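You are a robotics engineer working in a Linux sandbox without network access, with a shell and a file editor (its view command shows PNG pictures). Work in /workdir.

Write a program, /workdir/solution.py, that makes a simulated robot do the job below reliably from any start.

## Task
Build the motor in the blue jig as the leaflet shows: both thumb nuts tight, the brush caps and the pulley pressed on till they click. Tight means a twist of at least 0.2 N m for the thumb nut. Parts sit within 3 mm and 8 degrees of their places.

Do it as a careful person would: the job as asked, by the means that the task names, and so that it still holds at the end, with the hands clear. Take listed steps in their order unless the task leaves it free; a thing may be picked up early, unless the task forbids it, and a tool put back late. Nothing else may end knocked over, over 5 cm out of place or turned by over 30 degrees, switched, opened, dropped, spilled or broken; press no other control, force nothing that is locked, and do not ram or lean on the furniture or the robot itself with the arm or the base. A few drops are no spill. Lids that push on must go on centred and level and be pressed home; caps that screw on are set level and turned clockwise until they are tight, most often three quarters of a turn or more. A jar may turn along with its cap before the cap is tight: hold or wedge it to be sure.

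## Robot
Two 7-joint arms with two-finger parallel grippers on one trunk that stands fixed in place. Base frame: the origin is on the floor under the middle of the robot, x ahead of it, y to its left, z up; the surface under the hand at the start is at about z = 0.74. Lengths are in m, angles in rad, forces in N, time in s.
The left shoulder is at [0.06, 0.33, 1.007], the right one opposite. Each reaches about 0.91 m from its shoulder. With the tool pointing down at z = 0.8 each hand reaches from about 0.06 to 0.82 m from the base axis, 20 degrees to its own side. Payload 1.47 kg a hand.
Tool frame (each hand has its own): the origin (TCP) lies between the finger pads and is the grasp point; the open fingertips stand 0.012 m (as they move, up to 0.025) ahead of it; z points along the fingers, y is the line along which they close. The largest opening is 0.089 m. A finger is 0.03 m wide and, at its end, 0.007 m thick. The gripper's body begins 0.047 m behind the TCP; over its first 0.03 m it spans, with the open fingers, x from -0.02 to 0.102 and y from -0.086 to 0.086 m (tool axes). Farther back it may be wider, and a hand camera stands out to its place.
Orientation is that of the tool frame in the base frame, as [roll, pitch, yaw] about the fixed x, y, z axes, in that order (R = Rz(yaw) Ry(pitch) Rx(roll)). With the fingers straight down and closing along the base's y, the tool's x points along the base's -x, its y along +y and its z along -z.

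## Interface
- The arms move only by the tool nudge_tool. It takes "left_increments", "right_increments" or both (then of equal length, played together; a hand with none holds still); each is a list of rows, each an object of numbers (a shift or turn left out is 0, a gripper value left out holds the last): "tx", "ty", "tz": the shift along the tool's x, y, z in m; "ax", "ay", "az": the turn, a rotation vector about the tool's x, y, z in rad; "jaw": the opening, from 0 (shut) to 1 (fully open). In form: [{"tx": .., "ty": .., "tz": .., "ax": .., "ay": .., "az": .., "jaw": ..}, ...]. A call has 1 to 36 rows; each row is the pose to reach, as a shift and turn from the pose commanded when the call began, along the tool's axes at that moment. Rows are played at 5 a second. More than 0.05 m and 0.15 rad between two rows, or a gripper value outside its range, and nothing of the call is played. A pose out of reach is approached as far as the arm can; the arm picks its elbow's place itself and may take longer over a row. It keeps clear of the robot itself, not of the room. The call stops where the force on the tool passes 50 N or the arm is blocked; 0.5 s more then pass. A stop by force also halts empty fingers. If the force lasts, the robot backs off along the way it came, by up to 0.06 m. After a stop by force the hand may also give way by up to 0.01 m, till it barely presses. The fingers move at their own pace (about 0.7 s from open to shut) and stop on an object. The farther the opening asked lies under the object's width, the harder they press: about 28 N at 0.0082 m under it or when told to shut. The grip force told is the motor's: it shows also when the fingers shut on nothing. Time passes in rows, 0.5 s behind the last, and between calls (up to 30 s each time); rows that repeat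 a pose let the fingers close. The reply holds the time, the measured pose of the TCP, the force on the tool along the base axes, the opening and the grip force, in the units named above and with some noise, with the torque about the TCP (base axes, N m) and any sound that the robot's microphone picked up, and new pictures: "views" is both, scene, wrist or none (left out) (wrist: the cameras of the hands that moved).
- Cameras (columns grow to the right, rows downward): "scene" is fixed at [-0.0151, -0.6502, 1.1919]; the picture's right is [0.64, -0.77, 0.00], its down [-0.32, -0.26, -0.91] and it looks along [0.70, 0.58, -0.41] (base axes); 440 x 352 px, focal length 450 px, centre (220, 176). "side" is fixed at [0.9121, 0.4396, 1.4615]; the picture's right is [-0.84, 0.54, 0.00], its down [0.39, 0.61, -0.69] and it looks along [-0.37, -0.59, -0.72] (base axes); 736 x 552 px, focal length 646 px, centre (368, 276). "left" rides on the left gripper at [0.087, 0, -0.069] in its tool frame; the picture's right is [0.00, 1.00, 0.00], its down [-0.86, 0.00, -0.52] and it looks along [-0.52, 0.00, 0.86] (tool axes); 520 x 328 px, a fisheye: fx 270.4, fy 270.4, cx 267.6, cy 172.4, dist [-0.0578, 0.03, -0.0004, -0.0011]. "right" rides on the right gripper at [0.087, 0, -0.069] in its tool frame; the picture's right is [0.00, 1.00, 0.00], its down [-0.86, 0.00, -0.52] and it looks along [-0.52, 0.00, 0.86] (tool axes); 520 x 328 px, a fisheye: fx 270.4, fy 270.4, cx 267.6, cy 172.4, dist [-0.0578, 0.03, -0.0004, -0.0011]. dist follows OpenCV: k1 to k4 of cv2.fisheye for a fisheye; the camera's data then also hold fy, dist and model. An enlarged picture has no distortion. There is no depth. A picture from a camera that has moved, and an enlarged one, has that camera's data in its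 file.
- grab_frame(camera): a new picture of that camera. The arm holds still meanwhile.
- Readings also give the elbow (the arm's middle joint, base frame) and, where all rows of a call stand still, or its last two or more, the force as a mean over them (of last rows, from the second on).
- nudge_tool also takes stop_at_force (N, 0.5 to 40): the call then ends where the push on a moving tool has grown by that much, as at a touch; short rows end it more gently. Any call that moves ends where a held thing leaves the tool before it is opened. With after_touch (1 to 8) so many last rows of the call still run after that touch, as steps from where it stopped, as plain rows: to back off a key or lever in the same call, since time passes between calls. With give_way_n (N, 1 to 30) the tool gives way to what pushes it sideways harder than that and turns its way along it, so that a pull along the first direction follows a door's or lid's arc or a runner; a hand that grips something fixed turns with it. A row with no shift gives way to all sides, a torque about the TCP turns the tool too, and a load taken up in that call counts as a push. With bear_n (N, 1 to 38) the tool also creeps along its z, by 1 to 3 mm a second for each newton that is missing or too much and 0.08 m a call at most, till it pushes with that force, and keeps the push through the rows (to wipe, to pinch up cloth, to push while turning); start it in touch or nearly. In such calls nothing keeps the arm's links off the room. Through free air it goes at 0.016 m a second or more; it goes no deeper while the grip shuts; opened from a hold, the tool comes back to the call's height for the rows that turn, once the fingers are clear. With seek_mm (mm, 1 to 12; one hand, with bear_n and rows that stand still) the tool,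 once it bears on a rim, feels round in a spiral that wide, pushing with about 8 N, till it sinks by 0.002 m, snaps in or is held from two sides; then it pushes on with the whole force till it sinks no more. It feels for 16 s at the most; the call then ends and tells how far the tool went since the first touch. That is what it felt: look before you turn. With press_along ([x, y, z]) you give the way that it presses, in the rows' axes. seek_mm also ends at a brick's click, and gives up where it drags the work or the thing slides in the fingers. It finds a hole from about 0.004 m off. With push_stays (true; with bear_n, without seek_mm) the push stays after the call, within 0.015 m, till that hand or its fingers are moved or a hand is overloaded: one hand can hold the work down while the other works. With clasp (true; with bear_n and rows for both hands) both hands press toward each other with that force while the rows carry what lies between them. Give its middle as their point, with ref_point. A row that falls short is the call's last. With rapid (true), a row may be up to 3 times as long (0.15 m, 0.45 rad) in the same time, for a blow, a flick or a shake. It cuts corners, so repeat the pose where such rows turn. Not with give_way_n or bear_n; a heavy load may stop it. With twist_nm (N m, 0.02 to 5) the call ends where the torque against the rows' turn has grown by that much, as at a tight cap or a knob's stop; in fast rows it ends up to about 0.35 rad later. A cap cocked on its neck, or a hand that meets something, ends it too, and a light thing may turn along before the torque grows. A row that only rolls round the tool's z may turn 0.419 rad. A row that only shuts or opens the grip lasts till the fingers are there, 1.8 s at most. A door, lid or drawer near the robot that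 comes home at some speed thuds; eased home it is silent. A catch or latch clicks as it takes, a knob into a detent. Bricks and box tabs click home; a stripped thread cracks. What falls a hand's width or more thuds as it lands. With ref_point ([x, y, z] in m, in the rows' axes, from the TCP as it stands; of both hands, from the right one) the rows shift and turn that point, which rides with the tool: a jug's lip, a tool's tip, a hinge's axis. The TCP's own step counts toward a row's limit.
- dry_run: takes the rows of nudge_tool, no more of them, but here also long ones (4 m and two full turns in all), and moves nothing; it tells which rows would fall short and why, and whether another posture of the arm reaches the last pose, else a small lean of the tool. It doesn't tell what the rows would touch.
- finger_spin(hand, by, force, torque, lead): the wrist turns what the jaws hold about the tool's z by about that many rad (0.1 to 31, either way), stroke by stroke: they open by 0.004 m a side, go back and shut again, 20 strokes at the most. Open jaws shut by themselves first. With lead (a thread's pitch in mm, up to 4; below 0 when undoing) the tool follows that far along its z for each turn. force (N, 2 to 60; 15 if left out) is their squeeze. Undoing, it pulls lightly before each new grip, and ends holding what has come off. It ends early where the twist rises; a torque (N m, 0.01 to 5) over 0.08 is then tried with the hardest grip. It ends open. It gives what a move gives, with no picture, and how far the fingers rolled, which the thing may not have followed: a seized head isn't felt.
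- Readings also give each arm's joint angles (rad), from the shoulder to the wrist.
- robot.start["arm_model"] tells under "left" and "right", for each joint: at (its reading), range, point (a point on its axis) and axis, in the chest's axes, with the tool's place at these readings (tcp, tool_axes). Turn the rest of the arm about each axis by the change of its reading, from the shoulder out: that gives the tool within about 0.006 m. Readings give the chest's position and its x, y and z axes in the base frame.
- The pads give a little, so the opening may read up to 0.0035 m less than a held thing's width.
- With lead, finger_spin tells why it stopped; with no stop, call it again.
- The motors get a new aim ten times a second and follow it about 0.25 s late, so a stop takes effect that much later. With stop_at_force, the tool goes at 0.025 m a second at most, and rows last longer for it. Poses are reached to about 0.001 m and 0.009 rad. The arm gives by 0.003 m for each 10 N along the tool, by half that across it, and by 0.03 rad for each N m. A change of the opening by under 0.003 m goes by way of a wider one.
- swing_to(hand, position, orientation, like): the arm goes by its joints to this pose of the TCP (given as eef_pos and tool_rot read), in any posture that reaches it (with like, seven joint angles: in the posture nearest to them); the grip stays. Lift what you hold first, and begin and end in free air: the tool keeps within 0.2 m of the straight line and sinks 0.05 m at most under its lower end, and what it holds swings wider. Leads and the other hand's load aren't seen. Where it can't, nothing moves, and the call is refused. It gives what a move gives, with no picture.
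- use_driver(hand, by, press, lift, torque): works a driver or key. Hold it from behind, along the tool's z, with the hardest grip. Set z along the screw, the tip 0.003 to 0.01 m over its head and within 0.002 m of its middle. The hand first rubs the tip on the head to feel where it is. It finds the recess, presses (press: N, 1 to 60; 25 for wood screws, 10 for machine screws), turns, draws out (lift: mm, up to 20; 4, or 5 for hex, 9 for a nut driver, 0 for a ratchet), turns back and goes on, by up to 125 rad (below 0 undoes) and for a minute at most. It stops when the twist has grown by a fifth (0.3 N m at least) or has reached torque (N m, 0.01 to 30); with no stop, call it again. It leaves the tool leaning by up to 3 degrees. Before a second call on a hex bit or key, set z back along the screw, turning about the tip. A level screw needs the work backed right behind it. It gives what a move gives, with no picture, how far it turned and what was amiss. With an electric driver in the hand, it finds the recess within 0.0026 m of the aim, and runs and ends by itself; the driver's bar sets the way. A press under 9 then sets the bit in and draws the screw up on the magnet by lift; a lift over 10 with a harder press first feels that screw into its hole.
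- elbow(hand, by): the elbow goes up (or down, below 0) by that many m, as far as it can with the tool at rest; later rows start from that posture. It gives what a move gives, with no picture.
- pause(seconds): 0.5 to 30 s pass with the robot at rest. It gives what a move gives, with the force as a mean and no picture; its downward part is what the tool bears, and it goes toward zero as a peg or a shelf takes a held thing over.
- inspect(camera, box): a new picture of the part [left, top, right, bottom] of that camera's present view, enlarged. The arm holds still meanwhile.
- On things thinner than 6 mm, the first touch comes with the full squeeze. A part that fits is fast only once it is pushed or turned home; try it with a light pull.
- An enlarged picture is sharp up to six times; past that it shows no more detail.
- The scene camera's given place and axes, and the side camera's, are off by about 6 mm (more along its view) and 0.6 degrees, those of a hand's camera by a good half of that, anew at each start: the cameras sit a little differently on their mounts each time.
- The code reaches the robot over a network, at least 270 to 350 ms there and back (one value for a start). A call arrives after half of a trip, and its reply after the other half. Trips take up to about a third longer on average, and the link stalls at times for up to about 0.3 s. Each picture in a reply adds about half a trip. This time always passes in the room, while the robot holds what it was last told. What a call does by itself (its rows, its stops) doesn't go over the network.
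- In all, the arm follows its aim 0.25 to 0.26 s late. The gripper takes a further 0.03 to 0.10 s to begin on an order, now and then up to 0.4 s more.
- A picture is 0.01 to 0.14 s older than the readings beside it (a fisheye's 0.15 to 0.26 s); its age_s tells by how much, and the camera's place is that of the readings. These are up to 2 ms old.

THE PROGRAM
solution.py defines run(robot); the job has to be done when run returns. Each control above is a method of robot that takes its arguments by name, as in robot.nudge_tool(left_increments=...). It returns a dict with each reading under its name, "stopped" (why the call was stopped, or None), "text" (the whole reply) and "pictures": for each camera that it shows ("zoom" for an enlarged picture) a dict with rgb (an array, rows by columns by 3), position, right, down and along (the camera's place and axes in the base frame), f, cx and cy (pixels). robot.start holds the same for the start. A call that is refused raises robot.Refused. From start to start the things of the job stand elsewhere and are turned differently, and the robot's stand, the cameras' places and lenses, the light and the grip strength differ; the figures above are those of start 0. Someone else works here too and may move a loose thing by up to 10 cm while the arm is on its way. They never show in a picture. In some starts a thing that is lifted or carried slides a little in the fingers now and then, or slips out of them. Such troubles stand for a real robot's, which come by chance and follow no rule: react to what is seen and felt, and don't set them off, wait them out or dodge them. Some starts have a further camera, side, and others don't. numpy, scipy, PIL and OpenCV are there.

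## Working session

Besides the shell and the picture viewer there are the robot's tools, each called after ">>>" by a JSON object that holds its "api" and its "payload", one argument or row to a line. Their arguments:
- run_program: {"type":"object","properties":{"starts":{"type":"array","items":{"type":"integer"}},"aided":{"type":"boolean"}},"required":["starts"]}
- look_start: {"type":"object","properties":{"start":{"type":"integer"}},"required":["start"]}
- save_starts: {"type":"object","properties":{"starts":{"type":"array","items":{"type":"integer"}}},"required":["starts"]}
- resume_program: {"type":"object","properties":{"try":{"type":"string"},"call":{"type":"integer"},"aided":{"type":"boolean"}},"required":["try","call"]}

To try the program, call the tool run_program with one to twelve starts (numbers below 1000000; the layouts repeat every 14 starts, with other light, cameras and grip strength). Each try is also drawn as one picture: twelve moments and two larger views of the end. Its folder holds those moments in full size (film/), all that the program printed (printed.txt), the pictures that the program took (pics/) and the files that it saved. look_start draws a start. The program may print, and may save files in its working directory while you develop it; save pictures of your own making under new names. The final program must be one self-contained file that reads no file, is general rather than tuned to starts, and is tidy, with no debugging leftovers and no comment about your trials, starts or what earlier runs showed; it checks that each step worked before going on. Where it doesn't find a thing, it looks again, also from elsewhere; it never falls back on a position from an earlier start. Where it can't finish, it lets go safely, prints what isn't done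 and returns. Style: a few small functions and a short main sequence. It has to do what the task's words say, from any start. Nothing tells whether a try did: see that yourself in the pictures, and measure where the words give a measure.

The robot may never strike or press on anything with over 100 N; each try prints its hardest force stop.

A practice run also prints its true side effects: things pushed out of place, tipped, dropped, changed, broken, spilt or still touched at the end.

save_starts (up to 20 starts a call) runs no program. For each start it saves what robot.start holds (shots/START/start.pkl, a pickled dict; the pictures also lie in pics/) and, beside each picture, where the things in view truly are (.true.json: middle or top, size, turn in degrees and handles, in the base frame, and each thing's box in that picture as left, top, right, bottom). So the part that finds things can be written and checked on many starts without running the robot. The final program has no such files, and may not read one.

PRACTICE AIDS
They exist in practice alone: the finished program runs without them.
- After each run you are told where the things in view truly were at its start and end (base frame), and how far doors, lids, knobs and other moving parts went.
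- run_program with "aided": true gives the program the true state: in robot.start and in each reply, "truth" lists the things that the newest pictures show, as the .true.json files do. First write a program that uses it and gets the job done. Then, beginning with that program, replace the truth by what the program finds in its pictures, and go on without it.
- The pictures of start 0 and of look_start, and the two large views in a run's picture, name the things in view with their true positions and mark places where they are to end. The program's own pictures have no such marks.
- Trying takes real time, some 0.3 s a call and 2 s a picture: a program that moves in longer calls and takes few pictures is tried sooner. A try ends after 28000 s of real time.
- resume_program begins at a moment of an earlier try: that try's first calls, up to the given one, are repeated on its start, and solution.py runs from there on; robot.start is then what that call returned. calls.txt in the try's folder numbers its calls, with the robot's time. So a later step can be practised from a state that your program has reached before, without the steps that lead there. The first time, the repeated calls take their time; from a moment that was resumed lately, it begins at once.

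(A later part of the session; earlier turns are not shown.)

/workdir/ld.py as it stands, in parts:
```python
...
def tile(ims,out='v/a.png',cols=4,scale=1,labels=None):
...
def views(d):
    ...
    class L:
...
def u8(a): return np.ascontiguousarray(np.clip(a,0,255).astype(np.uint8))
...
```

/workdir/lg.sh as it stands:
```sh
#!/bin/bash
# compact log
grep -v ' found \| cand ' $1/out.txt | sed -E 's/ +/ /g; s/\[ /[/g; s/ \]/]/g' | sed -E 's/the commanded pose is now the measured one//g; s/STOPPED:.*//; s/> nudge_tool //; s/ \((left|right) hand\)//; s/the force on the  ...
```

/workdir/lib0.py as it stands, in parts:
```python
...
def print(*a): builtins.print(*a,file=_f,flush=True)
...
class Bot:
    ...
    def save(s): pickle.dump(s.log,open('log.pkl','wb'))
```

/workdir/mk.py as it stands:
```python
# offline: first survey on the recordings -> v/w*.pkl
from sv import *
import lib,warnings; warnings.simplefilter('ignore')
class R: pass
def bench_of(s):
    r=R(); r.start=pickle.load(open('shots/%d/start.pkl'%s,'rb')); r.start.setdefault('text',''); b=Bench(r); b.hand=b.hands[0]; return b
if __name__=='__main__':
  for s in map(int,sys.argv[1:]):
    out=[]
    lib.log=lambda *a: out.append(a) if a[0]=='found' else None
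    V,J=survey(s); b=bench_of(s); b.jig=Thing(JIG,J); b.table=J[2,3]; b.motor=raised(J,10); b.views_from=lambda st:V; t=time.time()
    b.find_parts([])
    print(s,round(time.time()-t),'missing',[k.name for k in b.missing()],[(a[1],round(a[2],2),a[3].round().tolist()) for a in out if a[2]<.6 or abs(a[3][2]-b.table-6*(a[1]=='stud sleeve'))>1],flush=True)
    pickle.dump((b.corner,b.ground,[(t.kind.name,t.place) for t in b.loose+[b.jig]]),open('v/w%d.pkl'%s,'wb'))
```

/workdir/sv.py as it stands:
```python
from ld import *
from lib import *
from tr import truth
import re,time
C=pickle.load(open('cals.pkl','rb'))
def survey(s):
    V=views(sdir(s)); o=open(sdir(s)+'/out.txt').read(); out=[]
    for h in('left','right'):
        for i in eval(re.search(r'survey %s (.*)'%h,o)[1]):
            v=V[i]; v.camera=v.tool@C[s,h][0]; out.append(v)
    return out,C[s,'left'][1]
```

>>> {"api": "run_program", "payload": {
  "starts": [37,38,39,40,41,49]
}}

```text
start 37: the program ran to its end; ended at 949 s after 405 calls; force stops 0; side effects: none; picture: runs/017_start37/film.png
truly, at the start (base frame, m): studded end bell middle [0.44, 0.014, 0.8], turned -19.0 degrees; bronze bush middle [0.673, 0.342, 0.749], turned -77.0 degrees; bronze bush middle [0.689, -0.026, 0.749], turned -84.0 degrees; oil ring middle [0.585, 0.13, 0.744], turned 77.0 degrees; oil ring middle [0.811, 0.346, 0.744], turned -89.0 degrees; field ring middle [0.418, 0.285, 0.766], turned 141.0 degrees; armature middle [0.374, 0.113, 0.799], turned 94.0 degrees; stud sleeve middle [0.699, 0.197, 0.785], turned -90.0 degrees; stud sleeve middle [0.699, 0.139, 0.785], turned -90.0 degrees; thrust collar middle [0.639, 0.079, 0.744], turned 153.0 degrees; top end bell middle [0.526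, -0.162, 0.764], turned 19.0 degrees; thick washer middle [0.383, -0.079, 0.744], turned 126.0 degrees; brush cartridge middle [0.729, 0.035, 0.75], turned -175.0 degrees; thick washer middle [0.73, -0.073, 0.744], turned -127.0 degrees; brush cartridge middle [0.697, -0.199, 0.75], turned 146.0 degrees; thumb nut middle [0.5, 0.221, 0.747], turned 137.0 degrees
truly, at the end (base frame, m): studded end bell middle [0.564, 0.006, 0.81], turned -91.0 degrees; bronze bush middle [0.564, 0.007, 0.767], turned 163.0 degrees; bronze bush middle [0.564, 0.006, 0.856], turned -112.0 degrees; oil ring middle [0.564, 0.007, 0.764], turned 76.0 degrees; oil ring middle [0.564, 0.005, 0.851], turned -120.0 degrees; field ring middle [0.564, 0.006, 0.788], turned 81.0 degrees; armature middle [0.564, 0.006, 0.819], turned 79.0 degrees; stud sleeve middle [0.564, -0.039, 0.799], turned -120.0 degrees; stud sleeve middle [0.565, 0.053, 0.799], turned -120.0 degrees; thrust collar middle [0.564, 0.007, 0.836], turned 153.0 degrees; top end bell middle [0.564, 0.006, 0.832], turned 89.0 degrees; thick washer middle [0.564, -0.04, 0.851], turned 109.0 degrees; brush cartridge middle [0.524, 0.007, 0.83], turned 89.0 degrees; thick washer middle [0.565, 0.052, 0.851], turned -147.0 degrees; brush cartridge middle [0.605, 0.006, 0.83], turned 89.0 degrees; thumb nut middle [0.564, -0.04, 0.862], turned 12.0 degrees
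The motor is built.

start 38: the program ran to its end; ended at 935 s after 424 calls; force stops 0; side effects: none; picture: runs/017_start38/film.png
truly, at the start (base frame, m): studded end bell middle [0.472, -0.158, 0.8], turned -38.0 degrees; bronze bush middle [0.377, 0.032, 0.749], turned -9.0 degrees; bronze bush middle [0.794, -0.129, 0.749], turned 106.0 degrees; oil ring middle [0.84, 0.139, 0.744], turned -171.0 degrees; oil ring middle [0.455, 0.15, 0.744], turned -41.0 degrees; field ring middle [0.588, 0.05, 0.766], turned -78.0 degrees; armature middle [0.666, 0.064, 0.799], turned 143.0 degrees; stud sleeve middle [0.749, -0.003, 0.785], turned -90.0 degrees; stud sleeve middle [0.749, -0.061, 0.785], turned -90.0 degrees; thrust collar middle [0.811, -0.299, 0.744], turned -180.0 degrees; top end bell middle [0.522, -0.32, 0.764], turned 45.0 degrees; thick washer middle [0.632, -0.291, 0.744], turned 118.0 degrees; brush cartridge middle [0.688, -0.167, 0.75], turned 171.0 degrees; thick washer middle [0.715, -0.264, 0.744], turned 52.0 degrees; brush cartridge middle [0.648, -0.364, 0.75], turned 5.0 degrees; thumb nut middle [0.744, -0.359, 0.747], turned 52.0 degrees
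truly, at the end (base frame, m): studded end bell middle [0.614, -0.195, 0.81], turned -89.0 degrees; bronze bush middle [0.614, -0.195, 0.767], turned 7.0 degrees; bronze bush middle [0.614, -0.195, 0.856], turned 96.0 degrees; oil ring middle [0.614, -0.195, 0.851], turned 157.0 degrees; oil ring middle [0.614, -0.194, 0.764], turned -38.0 degrees; field ring middle [0.614, -0.195, 0.788], turned -64.0 degrees; armature middle [0.614, -0.195, 0.819], turned 174.0 degrees; stud sleeve middle [0.614, -0.148, 0.799], turned -134.0 degrees; stud sleeve middle [0.615, -0.24, 0.799], turned -89.0 degrees; thrust collar middle [0.614, -0.195, 0.836], turned 148.0 degrees; top end bell middle [0.614, -0.195, 0.832], turned 90.0 degrees; thick washer middle [0.614, -0.149, 0.851], turned -56.0 degrees; brush cartridge middle [0.574, -0.196, 0.83], turned -90.0 degrees; thick washer middle [0.615, -0.241, 0.851], turned 67.0 degrees; brush cartridge middle [0.655, -0.195, 0.83], turned 91.0 degrees; thumb nut middle [0.615, -0.241, 0.862], turned -42.0 degrees
The motor is built.

start 39: the program ran to its end; ended at 726 s after 346 calls; force stops 0; side effects: none; picture: runs/017_start39/film.png
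truly, at the start (base frame, m): studded end bell middle [0.424, -0.058, 0.8], turned -67.0 degrees; bronze bush middle [0.598, 0.074, 0.749], turned -142.0 degrees; bronze bush middle [0.539, 0.021, 0.749], turned -92.0 degrees; oil ring middle [0.764, 0.209, 0.744], turned -115.0 degrees; oil ring middle [0.361, 0.147, 0.744], turned 107.0 degrees; field ring middle [0.49, 0.141, 0.766], turned 59.0 degrees; armature middle [0.608, 0.136, 0.799], turned 112.0 degrees; stud sleeve middle [0.699, 0.097, 0.785], turned -90.0 degrees; stud sleeve middle [0.699, 0.039, 0.785], turned -90.0 degrees; thrust collar middle [0.659, 0.104, 0.744], turned 115.0 degrees; top end bell middle [0.452, -0.215, 0.764], turned 98.0 degrees; thick washer middle [0.47, -0.362, 0.744], turned 85.0 degrees; brush cartridge middle [0.613, -0.176, 0.75], turned -52.0 degrees; thick washer middle [0.492, -0.319, 0.744], turned 180.0 degrees; brush cartridge middle [0.641, -0.116, 0.75], turned 171.0 degrees; thumb nut middle [0.688, -0.269, 0.747], turned 117.0 degrees
truly, at the end (base frame, m): studded end bell middle [0.252, -0.161, 0.754], turned -47.0 degrees; bronze bush middle [0.598, 0.074, 0.749], turned -142.0 degrees; bronze bush middle [0.539, 0.021, 0.749], turned -92.0 degrees; oil ring middle [0.764, 0.209, 0.744], turned -115.0 degrees; oil ring middle [0.361, 0.147, 0.744], turned 107.0 degrees; field ring middle [0.49, 0.141, 0.766], turned 59.0 degrees; armature middle [0.608, 0.136, 0.799], turned 112.0 degrees; stud sleeve middle [0.699, 0.097, 0.785], turned -90.0 degrees; stud sleeve middle [0.699, 0.039, 0.785], turned -90.0 degrees; thrust collar middle [0.659, 0.104, 0.744], turned 115.0 degrees; top end bell middle [0.452, -0.215, 0.764], turned 98.0 degrees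; thick washer middle [0.47, -0.362, 0.744], turned 85.0 degrees; brush cartridge middle [0.613, -0.176, 0.75], turned -52.0 degrees; thick washer middle [0.492, -0.319, 0.744], turned 180.0 degrees; brush cartridge middle [0.641, -0.116, 0.75], turned 171.0 degrees; thumb nut middle [0.688, -0.269, 0.747], turned 117.0 degrees
Looking again, as the studded end bell slipped out of the fingers.
Looking again, as no studded end bell was found that a hand can bring to its place.
Not done: the studded end bell did not get to its place; still to be fitted: studded end bell, bronze bush, oil ring, field ring, armature, thrust collar, stud sleeve, stud sleeve, top end bell, oil ring, bronze bush, thick washer, thick washer, thumb nut, thumb nut, brush cartridge, brush cartridge, brush cap, brush cap, pulley.

start 40: the program ran to its end; ended at 1021 s after 438 calls; force stops 0; side effects: none; picture: runs/017_start40/film.png
truly, at the start (base frame, m): studded end bell middle [0.463, 0.077, 0.8], turned -99.0 degrees; bronze bush middle [0.567, 0.25, 0.749], turned 70.0 degrees; bronze bush middle [0.655, 0.318, 0.749], turned -92.0 degrees; oil ring middle [0.562, 0.193, 0.744], turned -11.0 degrees; oil ring middle [0.788, -0.011, 0.744], turned -141.0 degrees; field ring middle [0.461, 0.229, 0.766], turned -61.0 degrees; armature middle [0.794, 0.208, 0.799], turned -87.0 degrees; stud sleeve middle [0.749, 0.197, 0.785], turned -90.0 degrees; stud sleeve middle [0.749, 0.139, 0.785], turned -90.0 degrees; thrust collar middle [0.715, -0.129, 0.744], turned 141.0 degrees; top end bell middle [0.615, -0.135, 0.764], turned -90.0 degrees; thick washer middle [0.375, -0.059, 0.744], turned -35.0 degrees; brush cartridge middle [0.522, -0.016, 0.75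], turned -51.0 degrees; thick washer middle [0.576, -0.267, 0.744], turned 126.0 degrees; brush cartridge middle [0.734, 0.01, 0.75], turned 106.0 degrees; thumb nut middle [0.756, -0.291, 0.747], turned 40.0 degrees
truly, at the end (base frame, m): studded end bell middle [0.614, 0.004, 0.81], turned -89.0 degrees; bronze bush middle [0.614, 0.004, 0.767], turned 22.0 degrees; bronze bush middle [0.614, 0.003, 0.856], turned -135.0 degrees; oil ring middle [0.614, 0.004, 0.764], turned -39.0 degrees; oil ring middle [0.614, 0.003, 0.851], turned -142.0 degrees; field ring middle [0.614, 0.004, 0.788], turned -107.0 degrees; armature middle [0.614, 0.003, 0.819], turned -146.0 degrees; stud sleeve middle [0.614, -0.042, 0.799], turned -119.0 degrees; stud sleeve middle [0.613, 0.05, 0.799], turned -119.0 degrees; thrust collar middle [0.614, 0.004, 0.836], turned 157.0 degrees; top end bell middle [0.614, 0.003, 0.832], turned -90.0 degrees; thick washer middle [0.614, -0.042, 0.851], turned -49.0 degrees; brush cartridge middle [0.655, 0.003, 0.83], turned 90.0 degrees; thick washer middle [0.614, 0.05, 0.851], turned 154.0 degrees; brush cartridge middle [0.573, 0.003, 0.83], turned 89.0 degrees; thumb nut middle [0.614, 0.05, 0.862], turned 148.0 degrees
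The motor is built.

start 41: the program ran to its end; ended at 927 s after 348 calls; force stops 0; side effects: none; picture: runs/017_start41/film.png
truly, at the start (base frame, m): studded end bell middle [0.597, 0.143, 0.8], turned 172.0 degrees; bronze bush middle [0.401, -0.039, 0.749], turned -3.0 degrees; bronze bush middle [0.44, 0.047, 0.749], turned -102.0 degrees; oil ring middle [0.763, 0.295, 0.744], turned 73.0 degrees; oil ring middle [0.453, -0.006, 0.744], turned 166.0 degrees; field ring middle [0.484, 0.284, 0.766], turned 40.0 degrees; armature middle [0.75, 0.246, 0.799], turned 143.0 degrees; stud sleeve middle [0.699, 0.197, 0.785], turned -90.0 degrees; stud sleeve middle [0.699, 0.139, 0.785], turned -90.0 degrees; thrust collar middle [0.763, -0.112, 0.744], turned -90.0 degrees; top end bell middle [0.541, -0.172, 0.764], turned -85.0 degrees; thick washer middle [0.593, -0.076, 0.744], turned 143.0 degrees; brush cartridge middle [0.713, -0.113, 0.75], turned 174.0 degrees; thick washer middle [0.661, -0.109, 0.744], turned -78.0 degrees; brush cartridge middle [0.451, -0.27, 0.75], turned -101.0 degrees; thumb nut middle [0.466, -0.075, 0.747], turned -172.0 degrees
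truly, at the end (base frame, m): studded end bell middle [0.565, 0.004, 0.81], turned 90.0 degrees; bronze bush middle [0.565, 0.004, 0.767], turned 11.0 degrees; bronze bush middle [0.476, 0.083, 0.749], turned 30.0 degrees; oil ring middle [0.564, 0.004, 0.851], turned 133.0 degrees; oil ring middle [0.565, 0.004, 0.764], turned 166.0 degrees; field ring middle [0.565, 0.005, 0.788], turned -21.0 degrees; armature middle [0.565, 0.004, 0.819], turned 83.0 degrees; stud sleeve middle [0.565, -0.042, 0.799], turned -120.0 degrees; stud sleeve middle [0.564, 0.05, 0.799], turned -120.0 degrees; thrust collar middle [0.565, 0.004, 0.836], turned 7.0 degrees; top end bell middle [0.564, 0.004, 0.832], turned -90.0 degrees; thick washer middle [0.398, -0.124, 0.744], turned 83.0 degrees; brush cartridge middle [0.713, -0.113, 0.75], turned 174.0 degrees; thick washer middle [0.661, -0.109, 0.744], turned -78.0 degrees; brush cartridge middle [0.451, -0.27, 0.75], turned -101.0 degrees; thumb nut middle [0.466, -0.075, 0.747], turned -172.0 degrees
Looking again, as the studded end bell slipped out of the fingers.
Looking again, as the studded end bell slipped out of the fingers.
Looking again, as the bronze bush slipped out of the fingers.
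Looking again, as the left hand was stopped in row 1 (left hand): the held thing left the tool; the commanded pose is now the measured one.
Looking again, as no bronze bush was found that a hand can bring to its place.
Not done: the bronze bush did not get to its place; still to be fitted: bronze bush, thick washer, thick washer, thumb nut, thumb nut, brush cartridge, brush cartridge, brush cap, brush cap, pulley.

start 49: the program ran to its end; ended at 1242 s after 486 calls; force stops 0; side effects: none; picture: runs/017_start49/film.png
truly, at the start (base frame, m): studded end bell middle [0.551, 0.042, 0.8], turned -12.0 degrees; bronze bush middle [0.617, 0.166, 0.749], turned -135.0 degrees; bronze bush middle [0.473, -0.117, 0.749], turned -114.0 degrees; oil ring middle [0.436, 0.065, 0.744], turned 129.0 degrees; oil ring middle [0.549, 0.193, 0.744], turned -24.0 degrees; field ring middle [0.702, -0.103, 0.766], turned -60.0 degrees; armature middle [0.787, 0.227, 0.757], turned 124.0 degrees; stud sleeve middle [0.699, 0.097, 0.785], turned -90.0 degrees; stud sleeve middle [0.699, 0.039, 0.785], turned -90.0 degrees; thrust collar middle [0.758, -0.359, 0.744], turned -45.0 degrees; top end bell middle [0.375, -0.096, 0.764], turned 109.0 degrees; thick washer middle [0.652, -0.384, 0.744], turned -161.0 degrees; brush cartridge middle [0.463, -0.436, 0.75], turned -89.0 degrees; thick washer middle [0.584, -0.336, 0.744], turned -79.0 degrees; brush cartridge middle [0.629, -0.146, 0.75], turned -12.0 degrees; thumb nut middle [0.591, -0.241, 0.747], turned -156.0 degrees
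truly, at the end (base frame, m): studded end bell middle [0.564, -0.095, 0.81], turned -90.0 degrees; bronze bush middle [0.565, -0.095, 0.856], turned -156.0 degrees; bronze bush middle [0.564, -0.095, 0.767], turned -67.0 degrees; oil ring middle [0.564, -0.095, 0.764], turned 129.0 degrees; oil ring middle [0.564, -0.096, 0.851], turned -57.0 degrees; field ring middle [0.565, -0.095, 0.788], turned -8.0 degrees; armature middle [0.564, -0.095, 0.819], turned 124.0 degrees; stud sleeve middle [0.565, -0.141, 0.799], turned -120.0 degrees; stud sleeve middle [0.564, -0.048, 0.799], turned -15.0 degrees; thrust collar middle [0.564, -0.095, 0.836], turned 162.0 degrees; top end bell middle [0.565, -0.095, 0.832], turned -90.0 degrees; thick washer middle [0.564, -0.049, 0.851], turned -102.0 degrees; brush cartridge middle [0.606, -0.095, 0.83], turned -90.0 degrees; thick washer middle [0.565, -0.141, 0.851], turned -38.0 degrees; brush cartridge middle [0.524, -0.095, 0.83], turned 89.0 degrees; thumb nut middle [0.564, -0.049, 0.862], turned -112.0 degrees
Looking again, as the top end bell slipped out of the fingers.
Looking again, as the thick washer is not where it was.
The motor is built.
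```

```bash
cd /workdir; for s in 39 41 49; do echo "=== $s"; bash lg.sh runs/017_start$s | grep -v ' lean ' | grep -B5 -A3 -E 'TROUBLE' | cut -c1-170 ; done
```

```text
=== 39
[131 c74 v35] STEP studded end bell right 0.82 grip [46. 112.68 0. 90.] from [424. -58. 740. 0. 0. -67.] to [564. -95. 750. 0. 0. -90.] real 166
[159 c78 v36] sight 0.92 [-0.04 0.41 0. 0. 0. -0.12]
[163 c79 v36] at [-0.02 1.69 -0.19 0.09 0. 0.09]
[164 c81 v37] held 5.5 0.91 [0.18 -0.56 -0.3 -0.1 -0.14 0.13]
[170 c83 v37] ['heard: thud', 'row 13: the held thing left the tool; '] 
[170 c83 v37] TROUBLE the studded end bell slipped out of the fingers
[179 c86 v38] miss [0.63 5.04 1.33 -0.09 0.11 0.12]
[183 c89 v39] cramped [3.06 -0.52 -2.45 1.51 -0.35 1.23 3.06]
[195 c94 v40] cramped [2.77 -0.12 -2.18 2. -0.11 1.07 2.93]
=== 41
[191 c90 v38] STEP studded end bell left 1.49 grip [-46. 112.68 0. 90.] from [596. 142. 740. 0. 0. -8.] to [564. 5. 750. 0. 0. -90.] real 202
[201 c93 v39] sight 0.89 [0.1 0.4 0. 0. 0. 0.16]
[205 c94 v39] at [0.07 0.83 -0.08 0.21 -0.11 0.]
[206 c96 v40] held 5.5 0.85 [-0.57 0.15 -0.18 0.3 0.01 0.17]
[212 c98 v40] ['heard: thud', 'row 10: the held thing left the tool; '] 
[212 c98 v40] TROUBLE the studded end bell slipped out of the fingers
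[225 c106 v44] fallen 0.89 [586.79 143.17 740.93 0.01 0.24 171.43]
[225 c106 v44] STEP studded end bell left 1.48 grip [-46. 112.68 0. 90.] from [587. 143. 741. -0. -0. -9.] to [564. 5. 750. 0. 0. -90.] real 278
[259 c108 v45] sight 0.88 [0.26 0.52 -0. 0. -0. 0.08]
[263 c109 v45] at [1.26 1.16 -0.37 0.03 -0.1 -0.08]
[264 c111 v46] held 5.5 0.88 [-0.99 -0.82 -0.33 0.19 0.07 -0.03]
[271 c113 v46] ['heard: thud', 'row 18: the held thing left the tool; '] 
[271 c113 v46] TROUBLE the studded end bell slipped out of the fingers
[295 c123 v50] fallen 0.86 [609.31 73.87 748.47 17.33 3.51 138.09]
[295 c123 v50] STEP studded end bell left 3.18 grip [-46. 112.68 0. 90.] from [609. 74. 748. -17. -4. -42.] to [564. 5. 750. 0. 0. -90.] real 378
[330 c125 v51] sight 0.84 [0.03 1.01 0.31 0.01 -0.06 0.21]
--
[718 c285 v93] sits 0.8 [-0.82 0.31 -0.]
[718 c285 v93] STEP bronze bush left 1.5 grip [0. 36.26 0. 0.] from [440. 47. 740. 0. 0. -45.] to [565. 4. 847. 0. 0. -45.] real 940
[723 c287 v94] sight 0.96 [0.53 1.09 0. 0. 0. 0.]
[726 c288 v94] at [0.38 0.57 1.3 0.21 0. -0.02]
[727 c290 v95] held 21.5 0.98 [-0.59 0.81 1.2 0.07 0.03 -0.01]
[730 c291 v95] TROUBLE the bronze bush slipped out of the fingers
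[731 c292 v95] ['row 1: the held thing left the tool; '] 
[731 c292 v95] TROUBLE the left hand was row 1: the held thing left the tool; 
[762 c303 v99] fallen 0.93 [476.12 82.01 758.03 178.86 -1.5 179.98]
[796 c305 v100] motor 0.83 [-0.58 -0.22 -0.07]
[882 c339 v116] miss [-2.98 1.45 -3.96 0.09 -0.11 -0.25]
=== 49
[501 c212 v74] STEP top end bell right 0.89 grip [0. 45.2 0. 0.] from [375. -96. 740. 0. 0. 109.] to [564. -94. 808. 0. 0. -91.] real 610
[516 c216 v75] sight 0.72 [0.24 -0.48 0. 0. 0. -0.08]
[519 c217 v75] at [-0.11 0.96 -0.42 0.03 0.17 -0.09]
[521 c219 v76] held 57.9 0.64 [-0.39 -0.06 -0.32 0.05 0.18 0.06]
[526 c221 v76] ['heard: thud', 'row 10: the held thing left the tool; '] 
[526 c221 v76] TROUBLE the top end bell slipped out of the fingers
[539 c229 v80] fallen 0.76 [470.02 -84.55 740.39 0.14 0.06 116.09]
[573 c231 v81] motor 0.83 [0.63 0.29 -0.93]
[573 c231 v81] STEP top end bell right 1.49 grip [0. 45.2 0. 0.] from [470. -85. 740. 0. 0. 116.] to [564. -94. 808. 0. 0. -91.] real 709
--
[682 c273 v93] down -0.1 [0.51 -0.3] [-0.8 0.5 2.2]
[686 c276 v94] motor 0.68 [-1.2 -0.91 0.09]
[686 c276 v94] sits 0.69 [-0.11 -0.04 0.]
[686 c276 v94] STEP thick washer right 2.03 grip [0. 26.7 0. 0.] from [584. -336. 740. 0. 0. 0.] to [565. -142. 847. 0. 0. 15.] real 953
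[699 c279 v95] sight 0.09 [0.3 4.31 0. 0. 0. 0.]
[699 c279 v95] TROUBLE the thick washer is not where it was
[703 c281 v96] motor 0.85 [-0.95 -0.68 -0.03]
[717 c289 v100] missing ['thick washer']
[717 c289 v100] STEP thick washer right 2.03 grip [0. 26.7 0. 0.] from [579. -408. 740. 0. 0. -15.] to [565. -142. 847. 0. 0. 15.] real 987
```

```bash
cd /workdir && for s in 37 38 40 49; do echo "=== $s"; bash lg.sh runs/017_start$s | grep -E 'stroke|pressed|seek|miss |cramped|detour|wide' | cut -c1-150 ; done
```

```text
=== 37
[453 c205 v77] cramped [2.94 -0.61 -2.09 1.58 -0.55 1.28 0.96]
[645 c282 v98] stroke 0.24 38.76 28.1 0.04 [-1.2 -0.2 0.9] [-0.43 0.67 0.54]
[655 c284 v98] stroke 0.24 41.87 27.6 -0.09 [2. 0.2 -0.4] [-0.13 -0.23 0.14]
[667 c287 v98] cramped [2.82 -1.16 -2.29 1.03 -0.81 1.25 0.42]
[761 c318 v103] stroke 0.24 38.72 28.0 0.14 [-0.8 -0.5 0.1] [0.11 0.58 -1.16]
[769 c320 v103] stroke 0.24 41.16 28.1 -0.14 [-2.4 -0.3 0.] [-0.49 0.48 -1.16]
[863 c363 v117] pressed 0.31 [-2.2 -1.3 8.2] False
[872 c367 v117] pressed -1.08 [-1.9 -2.1 15.9] True
[876 c369 v117] miss [-1.87 1.33 12.42 -0.49 -0.29 -0.32]
[902 c383 v122] pressed -0.31 [-6. -4.6 11.1] True
[938 c400 v127] pressed 0.3 [-4.1 3.3 13.8] True
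=== 38
[92 c53 v26] cramped [-2.95 -0.96 2.56 0.74 0.47 1.53 -3.01]
[104 c58 v27] miss [9.65 19.7 2.39 0.09 0.11 -0.86]
[104 c58 v27] cramped [-3.06 -1.03 2.28 0.73 0.71 1.59 -3.06]
[106 c59 v27] miss [-253.49 -136.87 88.5 0.21 0.11 8.18]
[230 c113 v46] miss [6.22 2.29 -14.11 0.41 2.19 -0.19]
[234 c115 v46] miss [-4.14 -5.2 27.43 -0.69 -3.77 0.24]
[234 c115 v46] cramped [-0.27 0.5 0.64 1.66 -0.36 1.15 -0.29]
[245 c120 v47] miss [5.35 0.88 -13.91 0.7 2.19 -0.31]
[249 c122 v47] miss [-5.28 -3.64 27.52 -0.75 -3.76 0.41]
[249 c122 v47] cramped [-0.23 0.49 0.59 1.67 -0.33 1.14 -0.31]
[661 c300 v100] stroke 0.24 39.18 28.2 0.08 [-1. -0.4 -0.2] [-0.5 -0.33 0.07]
[667 c302 v100] stroke 0.24 40.14 27.9 -0.13 [2.1 1.5 0.1] [0.4 -1.43 0.87]
[758 c332 v105] stroke 0.24 37.33 28.5 -0.12 [-1.1 -1.9 0.] [0.95 -1.32 -1.23]
[786 c345 v109] seek -0.4 [-1.9 -0.7 3.6]
[869 c387 v122] pressed -0.03 [-0.9 -1.1 9.2] True
[898 c403 v127] pressed -0.29 [-9.2 -2.1 13.2] True
[925 c419 v132] pressed -0.2 [-3.2 1.2 11.6] True
=== 40
[36 c17 v8] cramped [2.89 -0.69 -2.01 1.61 -0.65 1.26 -2.24]
[74 c34 v15] miss [5.38 -2.27 4.05 0.32 0. -0.08]
[196 c95 v41] miss [0. -4.75 1.58 0.12 -0.25 0.11]
[402 c184 v69] seek 27.83 [0.3 0.7 0.4]
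[536 c244 v87] seek -0.3 [-0.6 -0.3 0.1]
[584 c261 v92] seek -1.1 [-2.4 0. 7.3]
[679 c295 v98] stroke 0.24 38.69 26.7 0.05 [-1.3 -2.6 1.7] [1.07 -0.01 0.2]
[688 c297 v98] stroke 0.24 42.93 26.8 -0.14 [2. 0. 0.] [1.67 -1.11 0.6]
[780 c327 v103] stroke 0.24 38.04 26.8 -0.15 [-2.2 0.8 -0.3] [0.44 1.12 -1.]
[816 c341 v107] seek -0.4 [-2.1 0.4 1.8]
[886 c371 v115] seek -0.4 [0. -0.1 1.2]
[918 c388 v120] pressed -1.61 [-1.7 0. 0.5] True
[932 c393 v121] miss [-5.92 1.97 1.55 -0.09 0.02 0.11]
[977 c416 v128] pressed -0.21 [-3.8 -2.5 11.2] True
[1010 c433 v133] pressed 0.0 [-0.6 1.3 9.8] True
=== 49
[47 c23 v11] cramped [2.77 -0.45 -2.25 1.8 -0.43 0.94 0.64]
[132 c73 v34] cramped [2.92 -0.72 -2.52 1.19 -0.4 1.35 3.05]
[173 c80 v35] cramped [3. -0.81 -1.98 1.6 -0.78 1.25 -0.19]
[175 c81 v35] miss [70.76 -304.6 6.9 -0.09 0.29 -58.8]
[290 c132 v50] seek 5.0 [1.1 1.6 -2.3]
[322 c141 v52] cramped [2.94 -1.11 -2.35 1.06 -0.9 1.16 1.15]
[652 c257 v88] seek -1.7 [2.6 1. 6.]
[856 c345 v115] stroke 0.24 34.01 23.4 0.03 [1. 2.5 -0.6] [-0.47 -0.06 -0.74]
[865 c347 v115] stroke 0.24 39.66 22.6 0.12 [-2. 2.1 0.2] [-0.47 0.04 -0.64]
[875 c349 v115] stroke 0.24 45.31 23.0 0.15 [-2.4 1.2 0.7] [-0.37 0.24 -1.04]
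[886 c351 v115] stroke 0.24 50.97 23.0 0.14 [-0.9 0.5 -0.2] [-0.57 -0.16 -0.44]
[897 c353 v115] stroke 0.24 56.63 23.2 0.03 [-1.8 1.3 0.2] [-0.57 0.44 0.26]
[907 c355 v115] stroke 0.24 62.31 22.8 0.06 [-2. 0.7 0.5] [-0.47 -0.16 -1.24]
[913 c357 v115] stroke 0.2 62.74 22.8 -0.13 [1.5 1.3 1.6] [0.13 0.24 -0.74]
[1007 c387 v120] stroke 0.24 39.12 22.5 0.12 [0.4 -2.4 -0.5] [0.05 -0.71 -0.94]
[1018 c389 v120] stroke 0.24 44.71 22.2 0.15 [3. -1.5 0.] [0.25 -0.51 1.26]
[1030 c391 v120] stroke 0.24 50.31 22.5 0.12 [1.5 -0.1 0.1] [-0.05 -0.11 -0.44]
[1040 c393 v120] stroke 0.24 55.9 22.8 0.14 [1.9 -1.9 1.3] [0.45 -0.11 0.46]
[1052 c395 v120] stroke 0.24 61.49 23.3 0.07 [0.7 0.4 0.4] [0.35 0.09 -0.74]
[1062 c397 v120] stroke 0.2 65.64 22.5 -0.03 [-0.6 -1.2 0.2] [0.15 -0.11 -1.14]
[1167 c449 v137] pressed -0.63 [-2.6 -1.1 9.6] True
[1200 c465 v142] pressed -0.09 [-5.5 -2.3 15.3] True
[1231 c481 v147] pressed 0.06 [-3.4 -3.1 15.8] True
```

```bash
cd /workdir && cat seats.py | head -40; cat mock.py | head -70; cat > t.py <<'E'
import ld,lib,numpy as np
ims=[];L=[]
for d,ix in (('016_start29',(44,46)),('016_start36',(39,44)),('016_start30',(125,130)),('017_start39',(38,43))):
    V=ld.views('runs/'+d)
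    for i in ix:
        im=ld.u8(V[i].rgb); print(d,i,im.shape); ims.append(ld.cv2.resize(im,(380,int(380*im.shape[0]/im.shape[1])),interpolation=3)); L.append(d[-2:]+' '+str(i))
ld.tile(ims,cols=4,labels=L)
E
OMP_NUM_THREADS=1 python3 t.py
```

```text
from ld import *; from lib import *
import re,sys
def steps(d):
    V=views(d); out=[]
    for f in sorted(glob.glob(d+'/state*.pkl'),key=lambda f:int(re.search(r'state(\d+)',f)[1])):
        S=pickle.load(open(f,'rb')); c=int(re.search(r'state(\d+)',f)[1])
        L=[l for l in open(d+'/out.txt') if ' sits ' in l and int(re.search(r' c(\d+) ',l)[1])<=c]
        if L: out.append((S,V[int(re.search(r'v(\d+)\]',L[-1])[1])]))
    if S['built']==19:
        L=[l for l in open(d+'/out.txt') if ' sits ' in l]
        out.append((dict(S,built=20),V[int(re.search(r'v(\d+)\]',L[-1])[1])]))
    return out
if __name__=='__main__':
  R={k:([],[]) for k in range(20)}
  for s in (14,15,17,26):
    for S,v in steps('runs/012_start%d'%s):
        n=S['built']; M=S['motor']
        for j,k in enumerate((n-1,n)):
            if k>19: continue
            seat=LEAFLET[k]; P=raised(M@seat.place,seat.short*(seat.kind is NUT))
            oth=[Thing(q.kind,M@q.place) for q in LEAFLET[:k]]
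            Q,sup=fit([v],seat.kind,P,ON_TABLE,(3,1),oth)
            R[k][j].append('%.2f/%.1f'%(sup,apart(P,Q)))
  for k in R: print(k,LEAFLET[k].kind.name[:10].ljust(10),*R[k][0],'|',*R[k][1])
# offline: the whole sequence on a kinematic stand-in, with true vision
from mk import *
K={k.name:k for k in PARTS+[SOCKET,JIG]}
class Mock:
    class Refused(Exception): pass
    def __init__(s,b):
        s.b=b; s.T={h.name:h.tool.copy() for h in b.hands}; s.w={h.name:h.wrist_at(h.tool) for h in b.hands}; s.o={h.name:88.7 for h in b.hands}; s.t=0; s.n=0; s.width=0; s.spun=0; s.warn=[]; s.fail=None
    def reply(s,stopped=None,text=''):
        r=dict(stopped=stopped,text=text)
        for h in s.b.hands:
            n=h.name; r[n+'_eef_pos']=s.T[n][:3,3]/1e3; r[n+'_tool_rot']=Rotation.from_matrix(s.T[n][:3,:3]).as_euler('xyz'); r[n+'_gripper_width']=s.o[n]/1e3
            r[n+'_wrist_force']=r[n+'_torque']=[0,0,0]; r[n+'_joint angles']=[0,0,0,0,0,0,h.side*s.w[n]]
        return r
    def nudge_tool(s,**k):
        h=[h for h in s.b.hands if h.name+'_increments' in k][0]; n=h.name; rows=k[n+'_increments']; assert 0<len(rows)<=36,len(rows)
        T0=P=s.T[n]; s.n+=1; s.t+=.85; rel=s.b.relief(*s.skip)
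        for r in rows:
            T=T0@twist(np.array([r[q] for q in ROW_KEYS])*[1e3,1e3,1e3,1,1,1]); d=untwist(inv(P)@T)
            assert norm(d[:3])<=50 and (norm(d[3:])<=.15 or norm(d[:5])<1e-6 and abs(d[5])<=.419),d
            s.w[n]+=wrap(h.wrist_at(T)-s.w[n]); s.t+=max(.2,norm(d[:3])/25*('stop_at_force' in k)); P=T
            if abs(s.w[n])>3.15: s.warn.append('wrist%.1f'%s.w[n])
            if h.stretch(T)>648: s.warn.append('stretch')
            if 'jaw' in r: s.o[n]=r['jaw']*88.7 or s.width
            if not rel.room(carry(T,gripper_points(round(s.o[n]),round(s.o[n])))) and 'stop_at_force' not in k and len(rows)>2 and abs(d[2])+abs(d[0])>4: s.warn.append('hit:'+s.step)
        s.T[n]=T
        if 'twist_nm' in k:
            s.spun+=1
            if s.spun%7==0: return s.reply('twist')
        return s.reply(text='heard: snap')
class V:
    def __init__(s,t): s.tool=t
def look(h,point=None,radius=0): h.robot.t+=.6; h.robot.pics+=1; return V(h.tool)
def world(s):
    b=bench_of(s); b.corner,b.ground,t=pickle.load(open('v/w%d.pkl'%s,'rb')); t=[Thing(K[n],p) for n,p in t]
    b.jig=t[-1]; b.loose=t[:-1]; b.table=b.jig.place[2,3]; b.motor=raised(b.jig.place,10); return b
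if __name__=='__main__':
  lib.fit=lambda views,kind,place,*a,**k:(place,.9); Hand.look=look; lib._S['curve']=0
  pk=lib.pick
  for s in map(int,sys.argv[1:]):
    b=world(s); m=Mock(b); m.pics=0; m.skip=[]; out=[]; t0=time.time()
    for h in b.hands: h.robot=m
    lib.log=lambda *a: out.append(str(a[1]) if a[0]=='TROUBLE' else 'detour') if a[0] in('TROUBLE','  detour') else None
    def pick(b,p):
        m.width=p.width; m.skip=[p.thing]; m.step=p.thing.kind.name; l=-short(p.grip)[4]
        if p.cost>5 or not p.goal.in_motor: out.append('%s%s %s %.1f l%.0f'%(p.thing.kind.name[-7:],'' if p.goal.in_motor else ' STOP',p.hand.name[0],p.cost,l))
        if abs(l)>45: print('   ',p.thing.kind.name,p.hand.name,short(p.grip),'pick',short(p.start@p.grip),p.hand.wrist_at(p.start@p.grip),'put',short(p.goal.place@p.grip),p.hand.wrist_at(p.goal.place@p.grip))
        pk(b,p)
    lib.pick=pick; m.step=''; b.park(b.hands[1])
    try:
        for seat in LEAFLET: lib.fit_part(b,seat)
        clear_hands(b)
    except Trouble as e: out.append('FAIL '+str(e))
    print(s,'cpu',round(time.time()-t0),'t',round(m.t),'calls',m.n,'pics',m.pics,'; '.join(out),set(m.warn),flush=True)
016_start29 44 (520, 520, 3)
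016_start29 46 (520, 520, 3)
016_start36 39 (520, 520, 3)
016_start36 44 (328, 520, 3)
016_start30 125 (520, 520, 3)
016_start30 130 (328, 520, 3)
017_start39 38 (520, 520, 3)
017_start39 43 (328, 520, 3)
```

View /workdir/v/a.png

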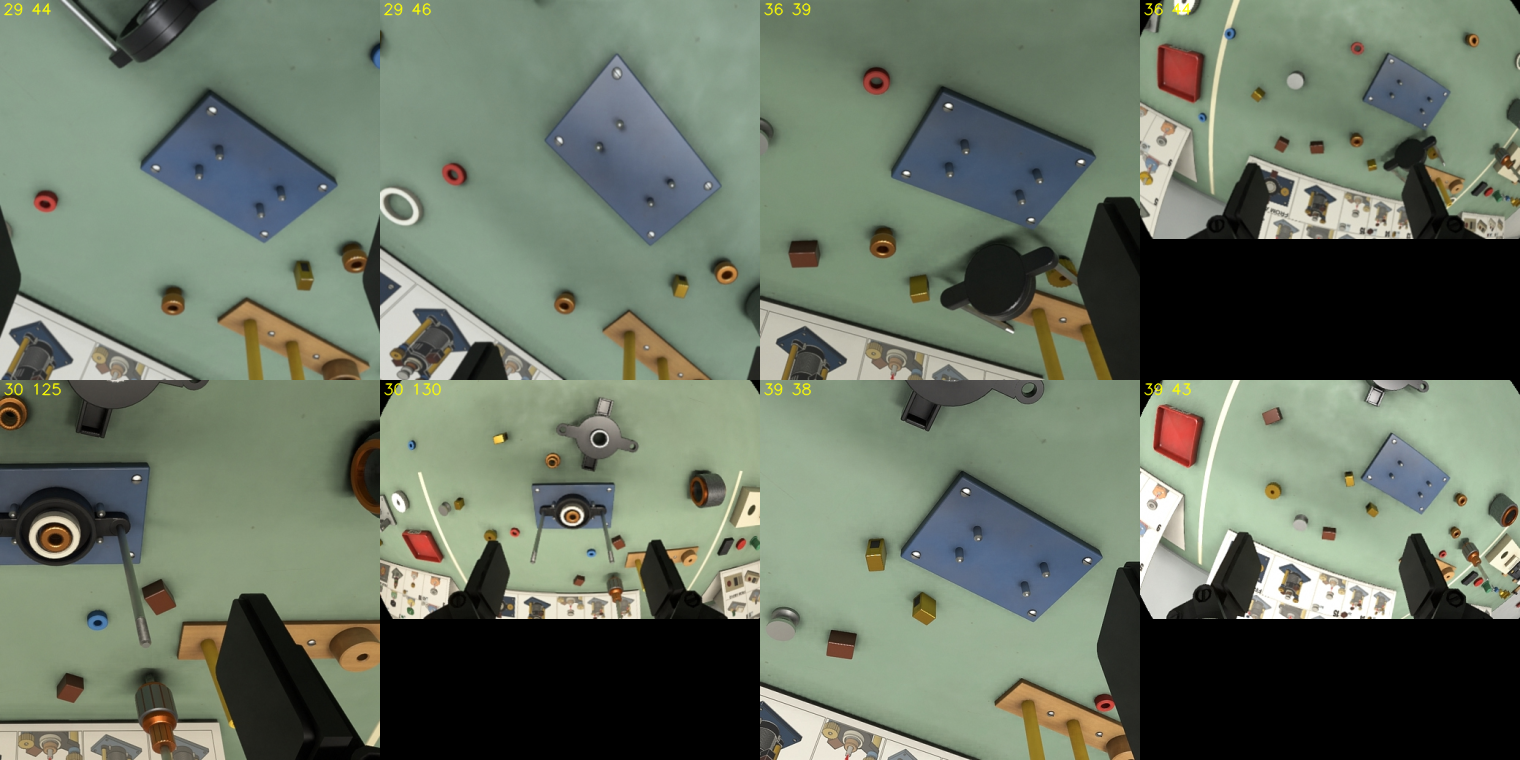

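```bash
cd /workdir && ls runs/017_start39/film; sed -n 80,86p runs/017_start39/calls.txt | cut -c1-300; cat mk.py; python3 -c "
from PIL import Image
im=Image.open('runs/017_start39/film.png'); print(im.size); w,h=im.size; im.crop((0,h//2,w,h)).save('v/a.png')"
```

```text
00_0s.png
01_27s.png
02_64s.png
03_87s.png
04_112s.png
05_160s.png
06_217s.png
07_270s.png
08_343s.png
09_435s.png
10_588s.png
11_726s.png
80 164.8 s nudge_tool
81 165.1 s inspect
82 167.1 s nudge_tool
83 170.6 s nudge_tool
84 176.6 s nudge_tool
85 177.0 s inspect
86 179.4 s nudge_tool
# offline: first survey on the recordings -> v/w*.pkl
from sv import *
import lib,warnings; warnings.simplefilter('ignore')
class R: pass
def bench_of(s):
    r=R(); r.start=pickle.load(open('shots/%d/start.pkl'%s,'rb')); r.start.setdefault('text',''); b=Bench(r); b.hand=b.hands[0]; return b
if __name__=='__main__':
  for s in map(int,sys.argv[1:]):
    out=[]
    lib.log=lambda *a: out.append(a) if a[0]=='found' else None
    V,J=survey(s); b=bench_of(s); b.jig=Thing(JIG,J); b.table=J[2,3]; b.motor=raised(J,10); b.views_from=lambda st:V; t=time.time()
    b.find_parts([])
    print(s,round(time.time()-t),'missing',[k.name for k in b.missing()],[(a[1],round(a[2],2),a[3].round().tolist()) for a in out if a[2]<.6 or abs(a[3][2]-b.table-6*(a[1]=='stud sleeve'))>1],flush=True)
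    pickle.dump((b.corner,b.ground,[(t.kind.name,t.place) for t in b.loose+[b.jig]]),open('v/w%d.pkl'%s,'wb'))
(1280, 1000)
```

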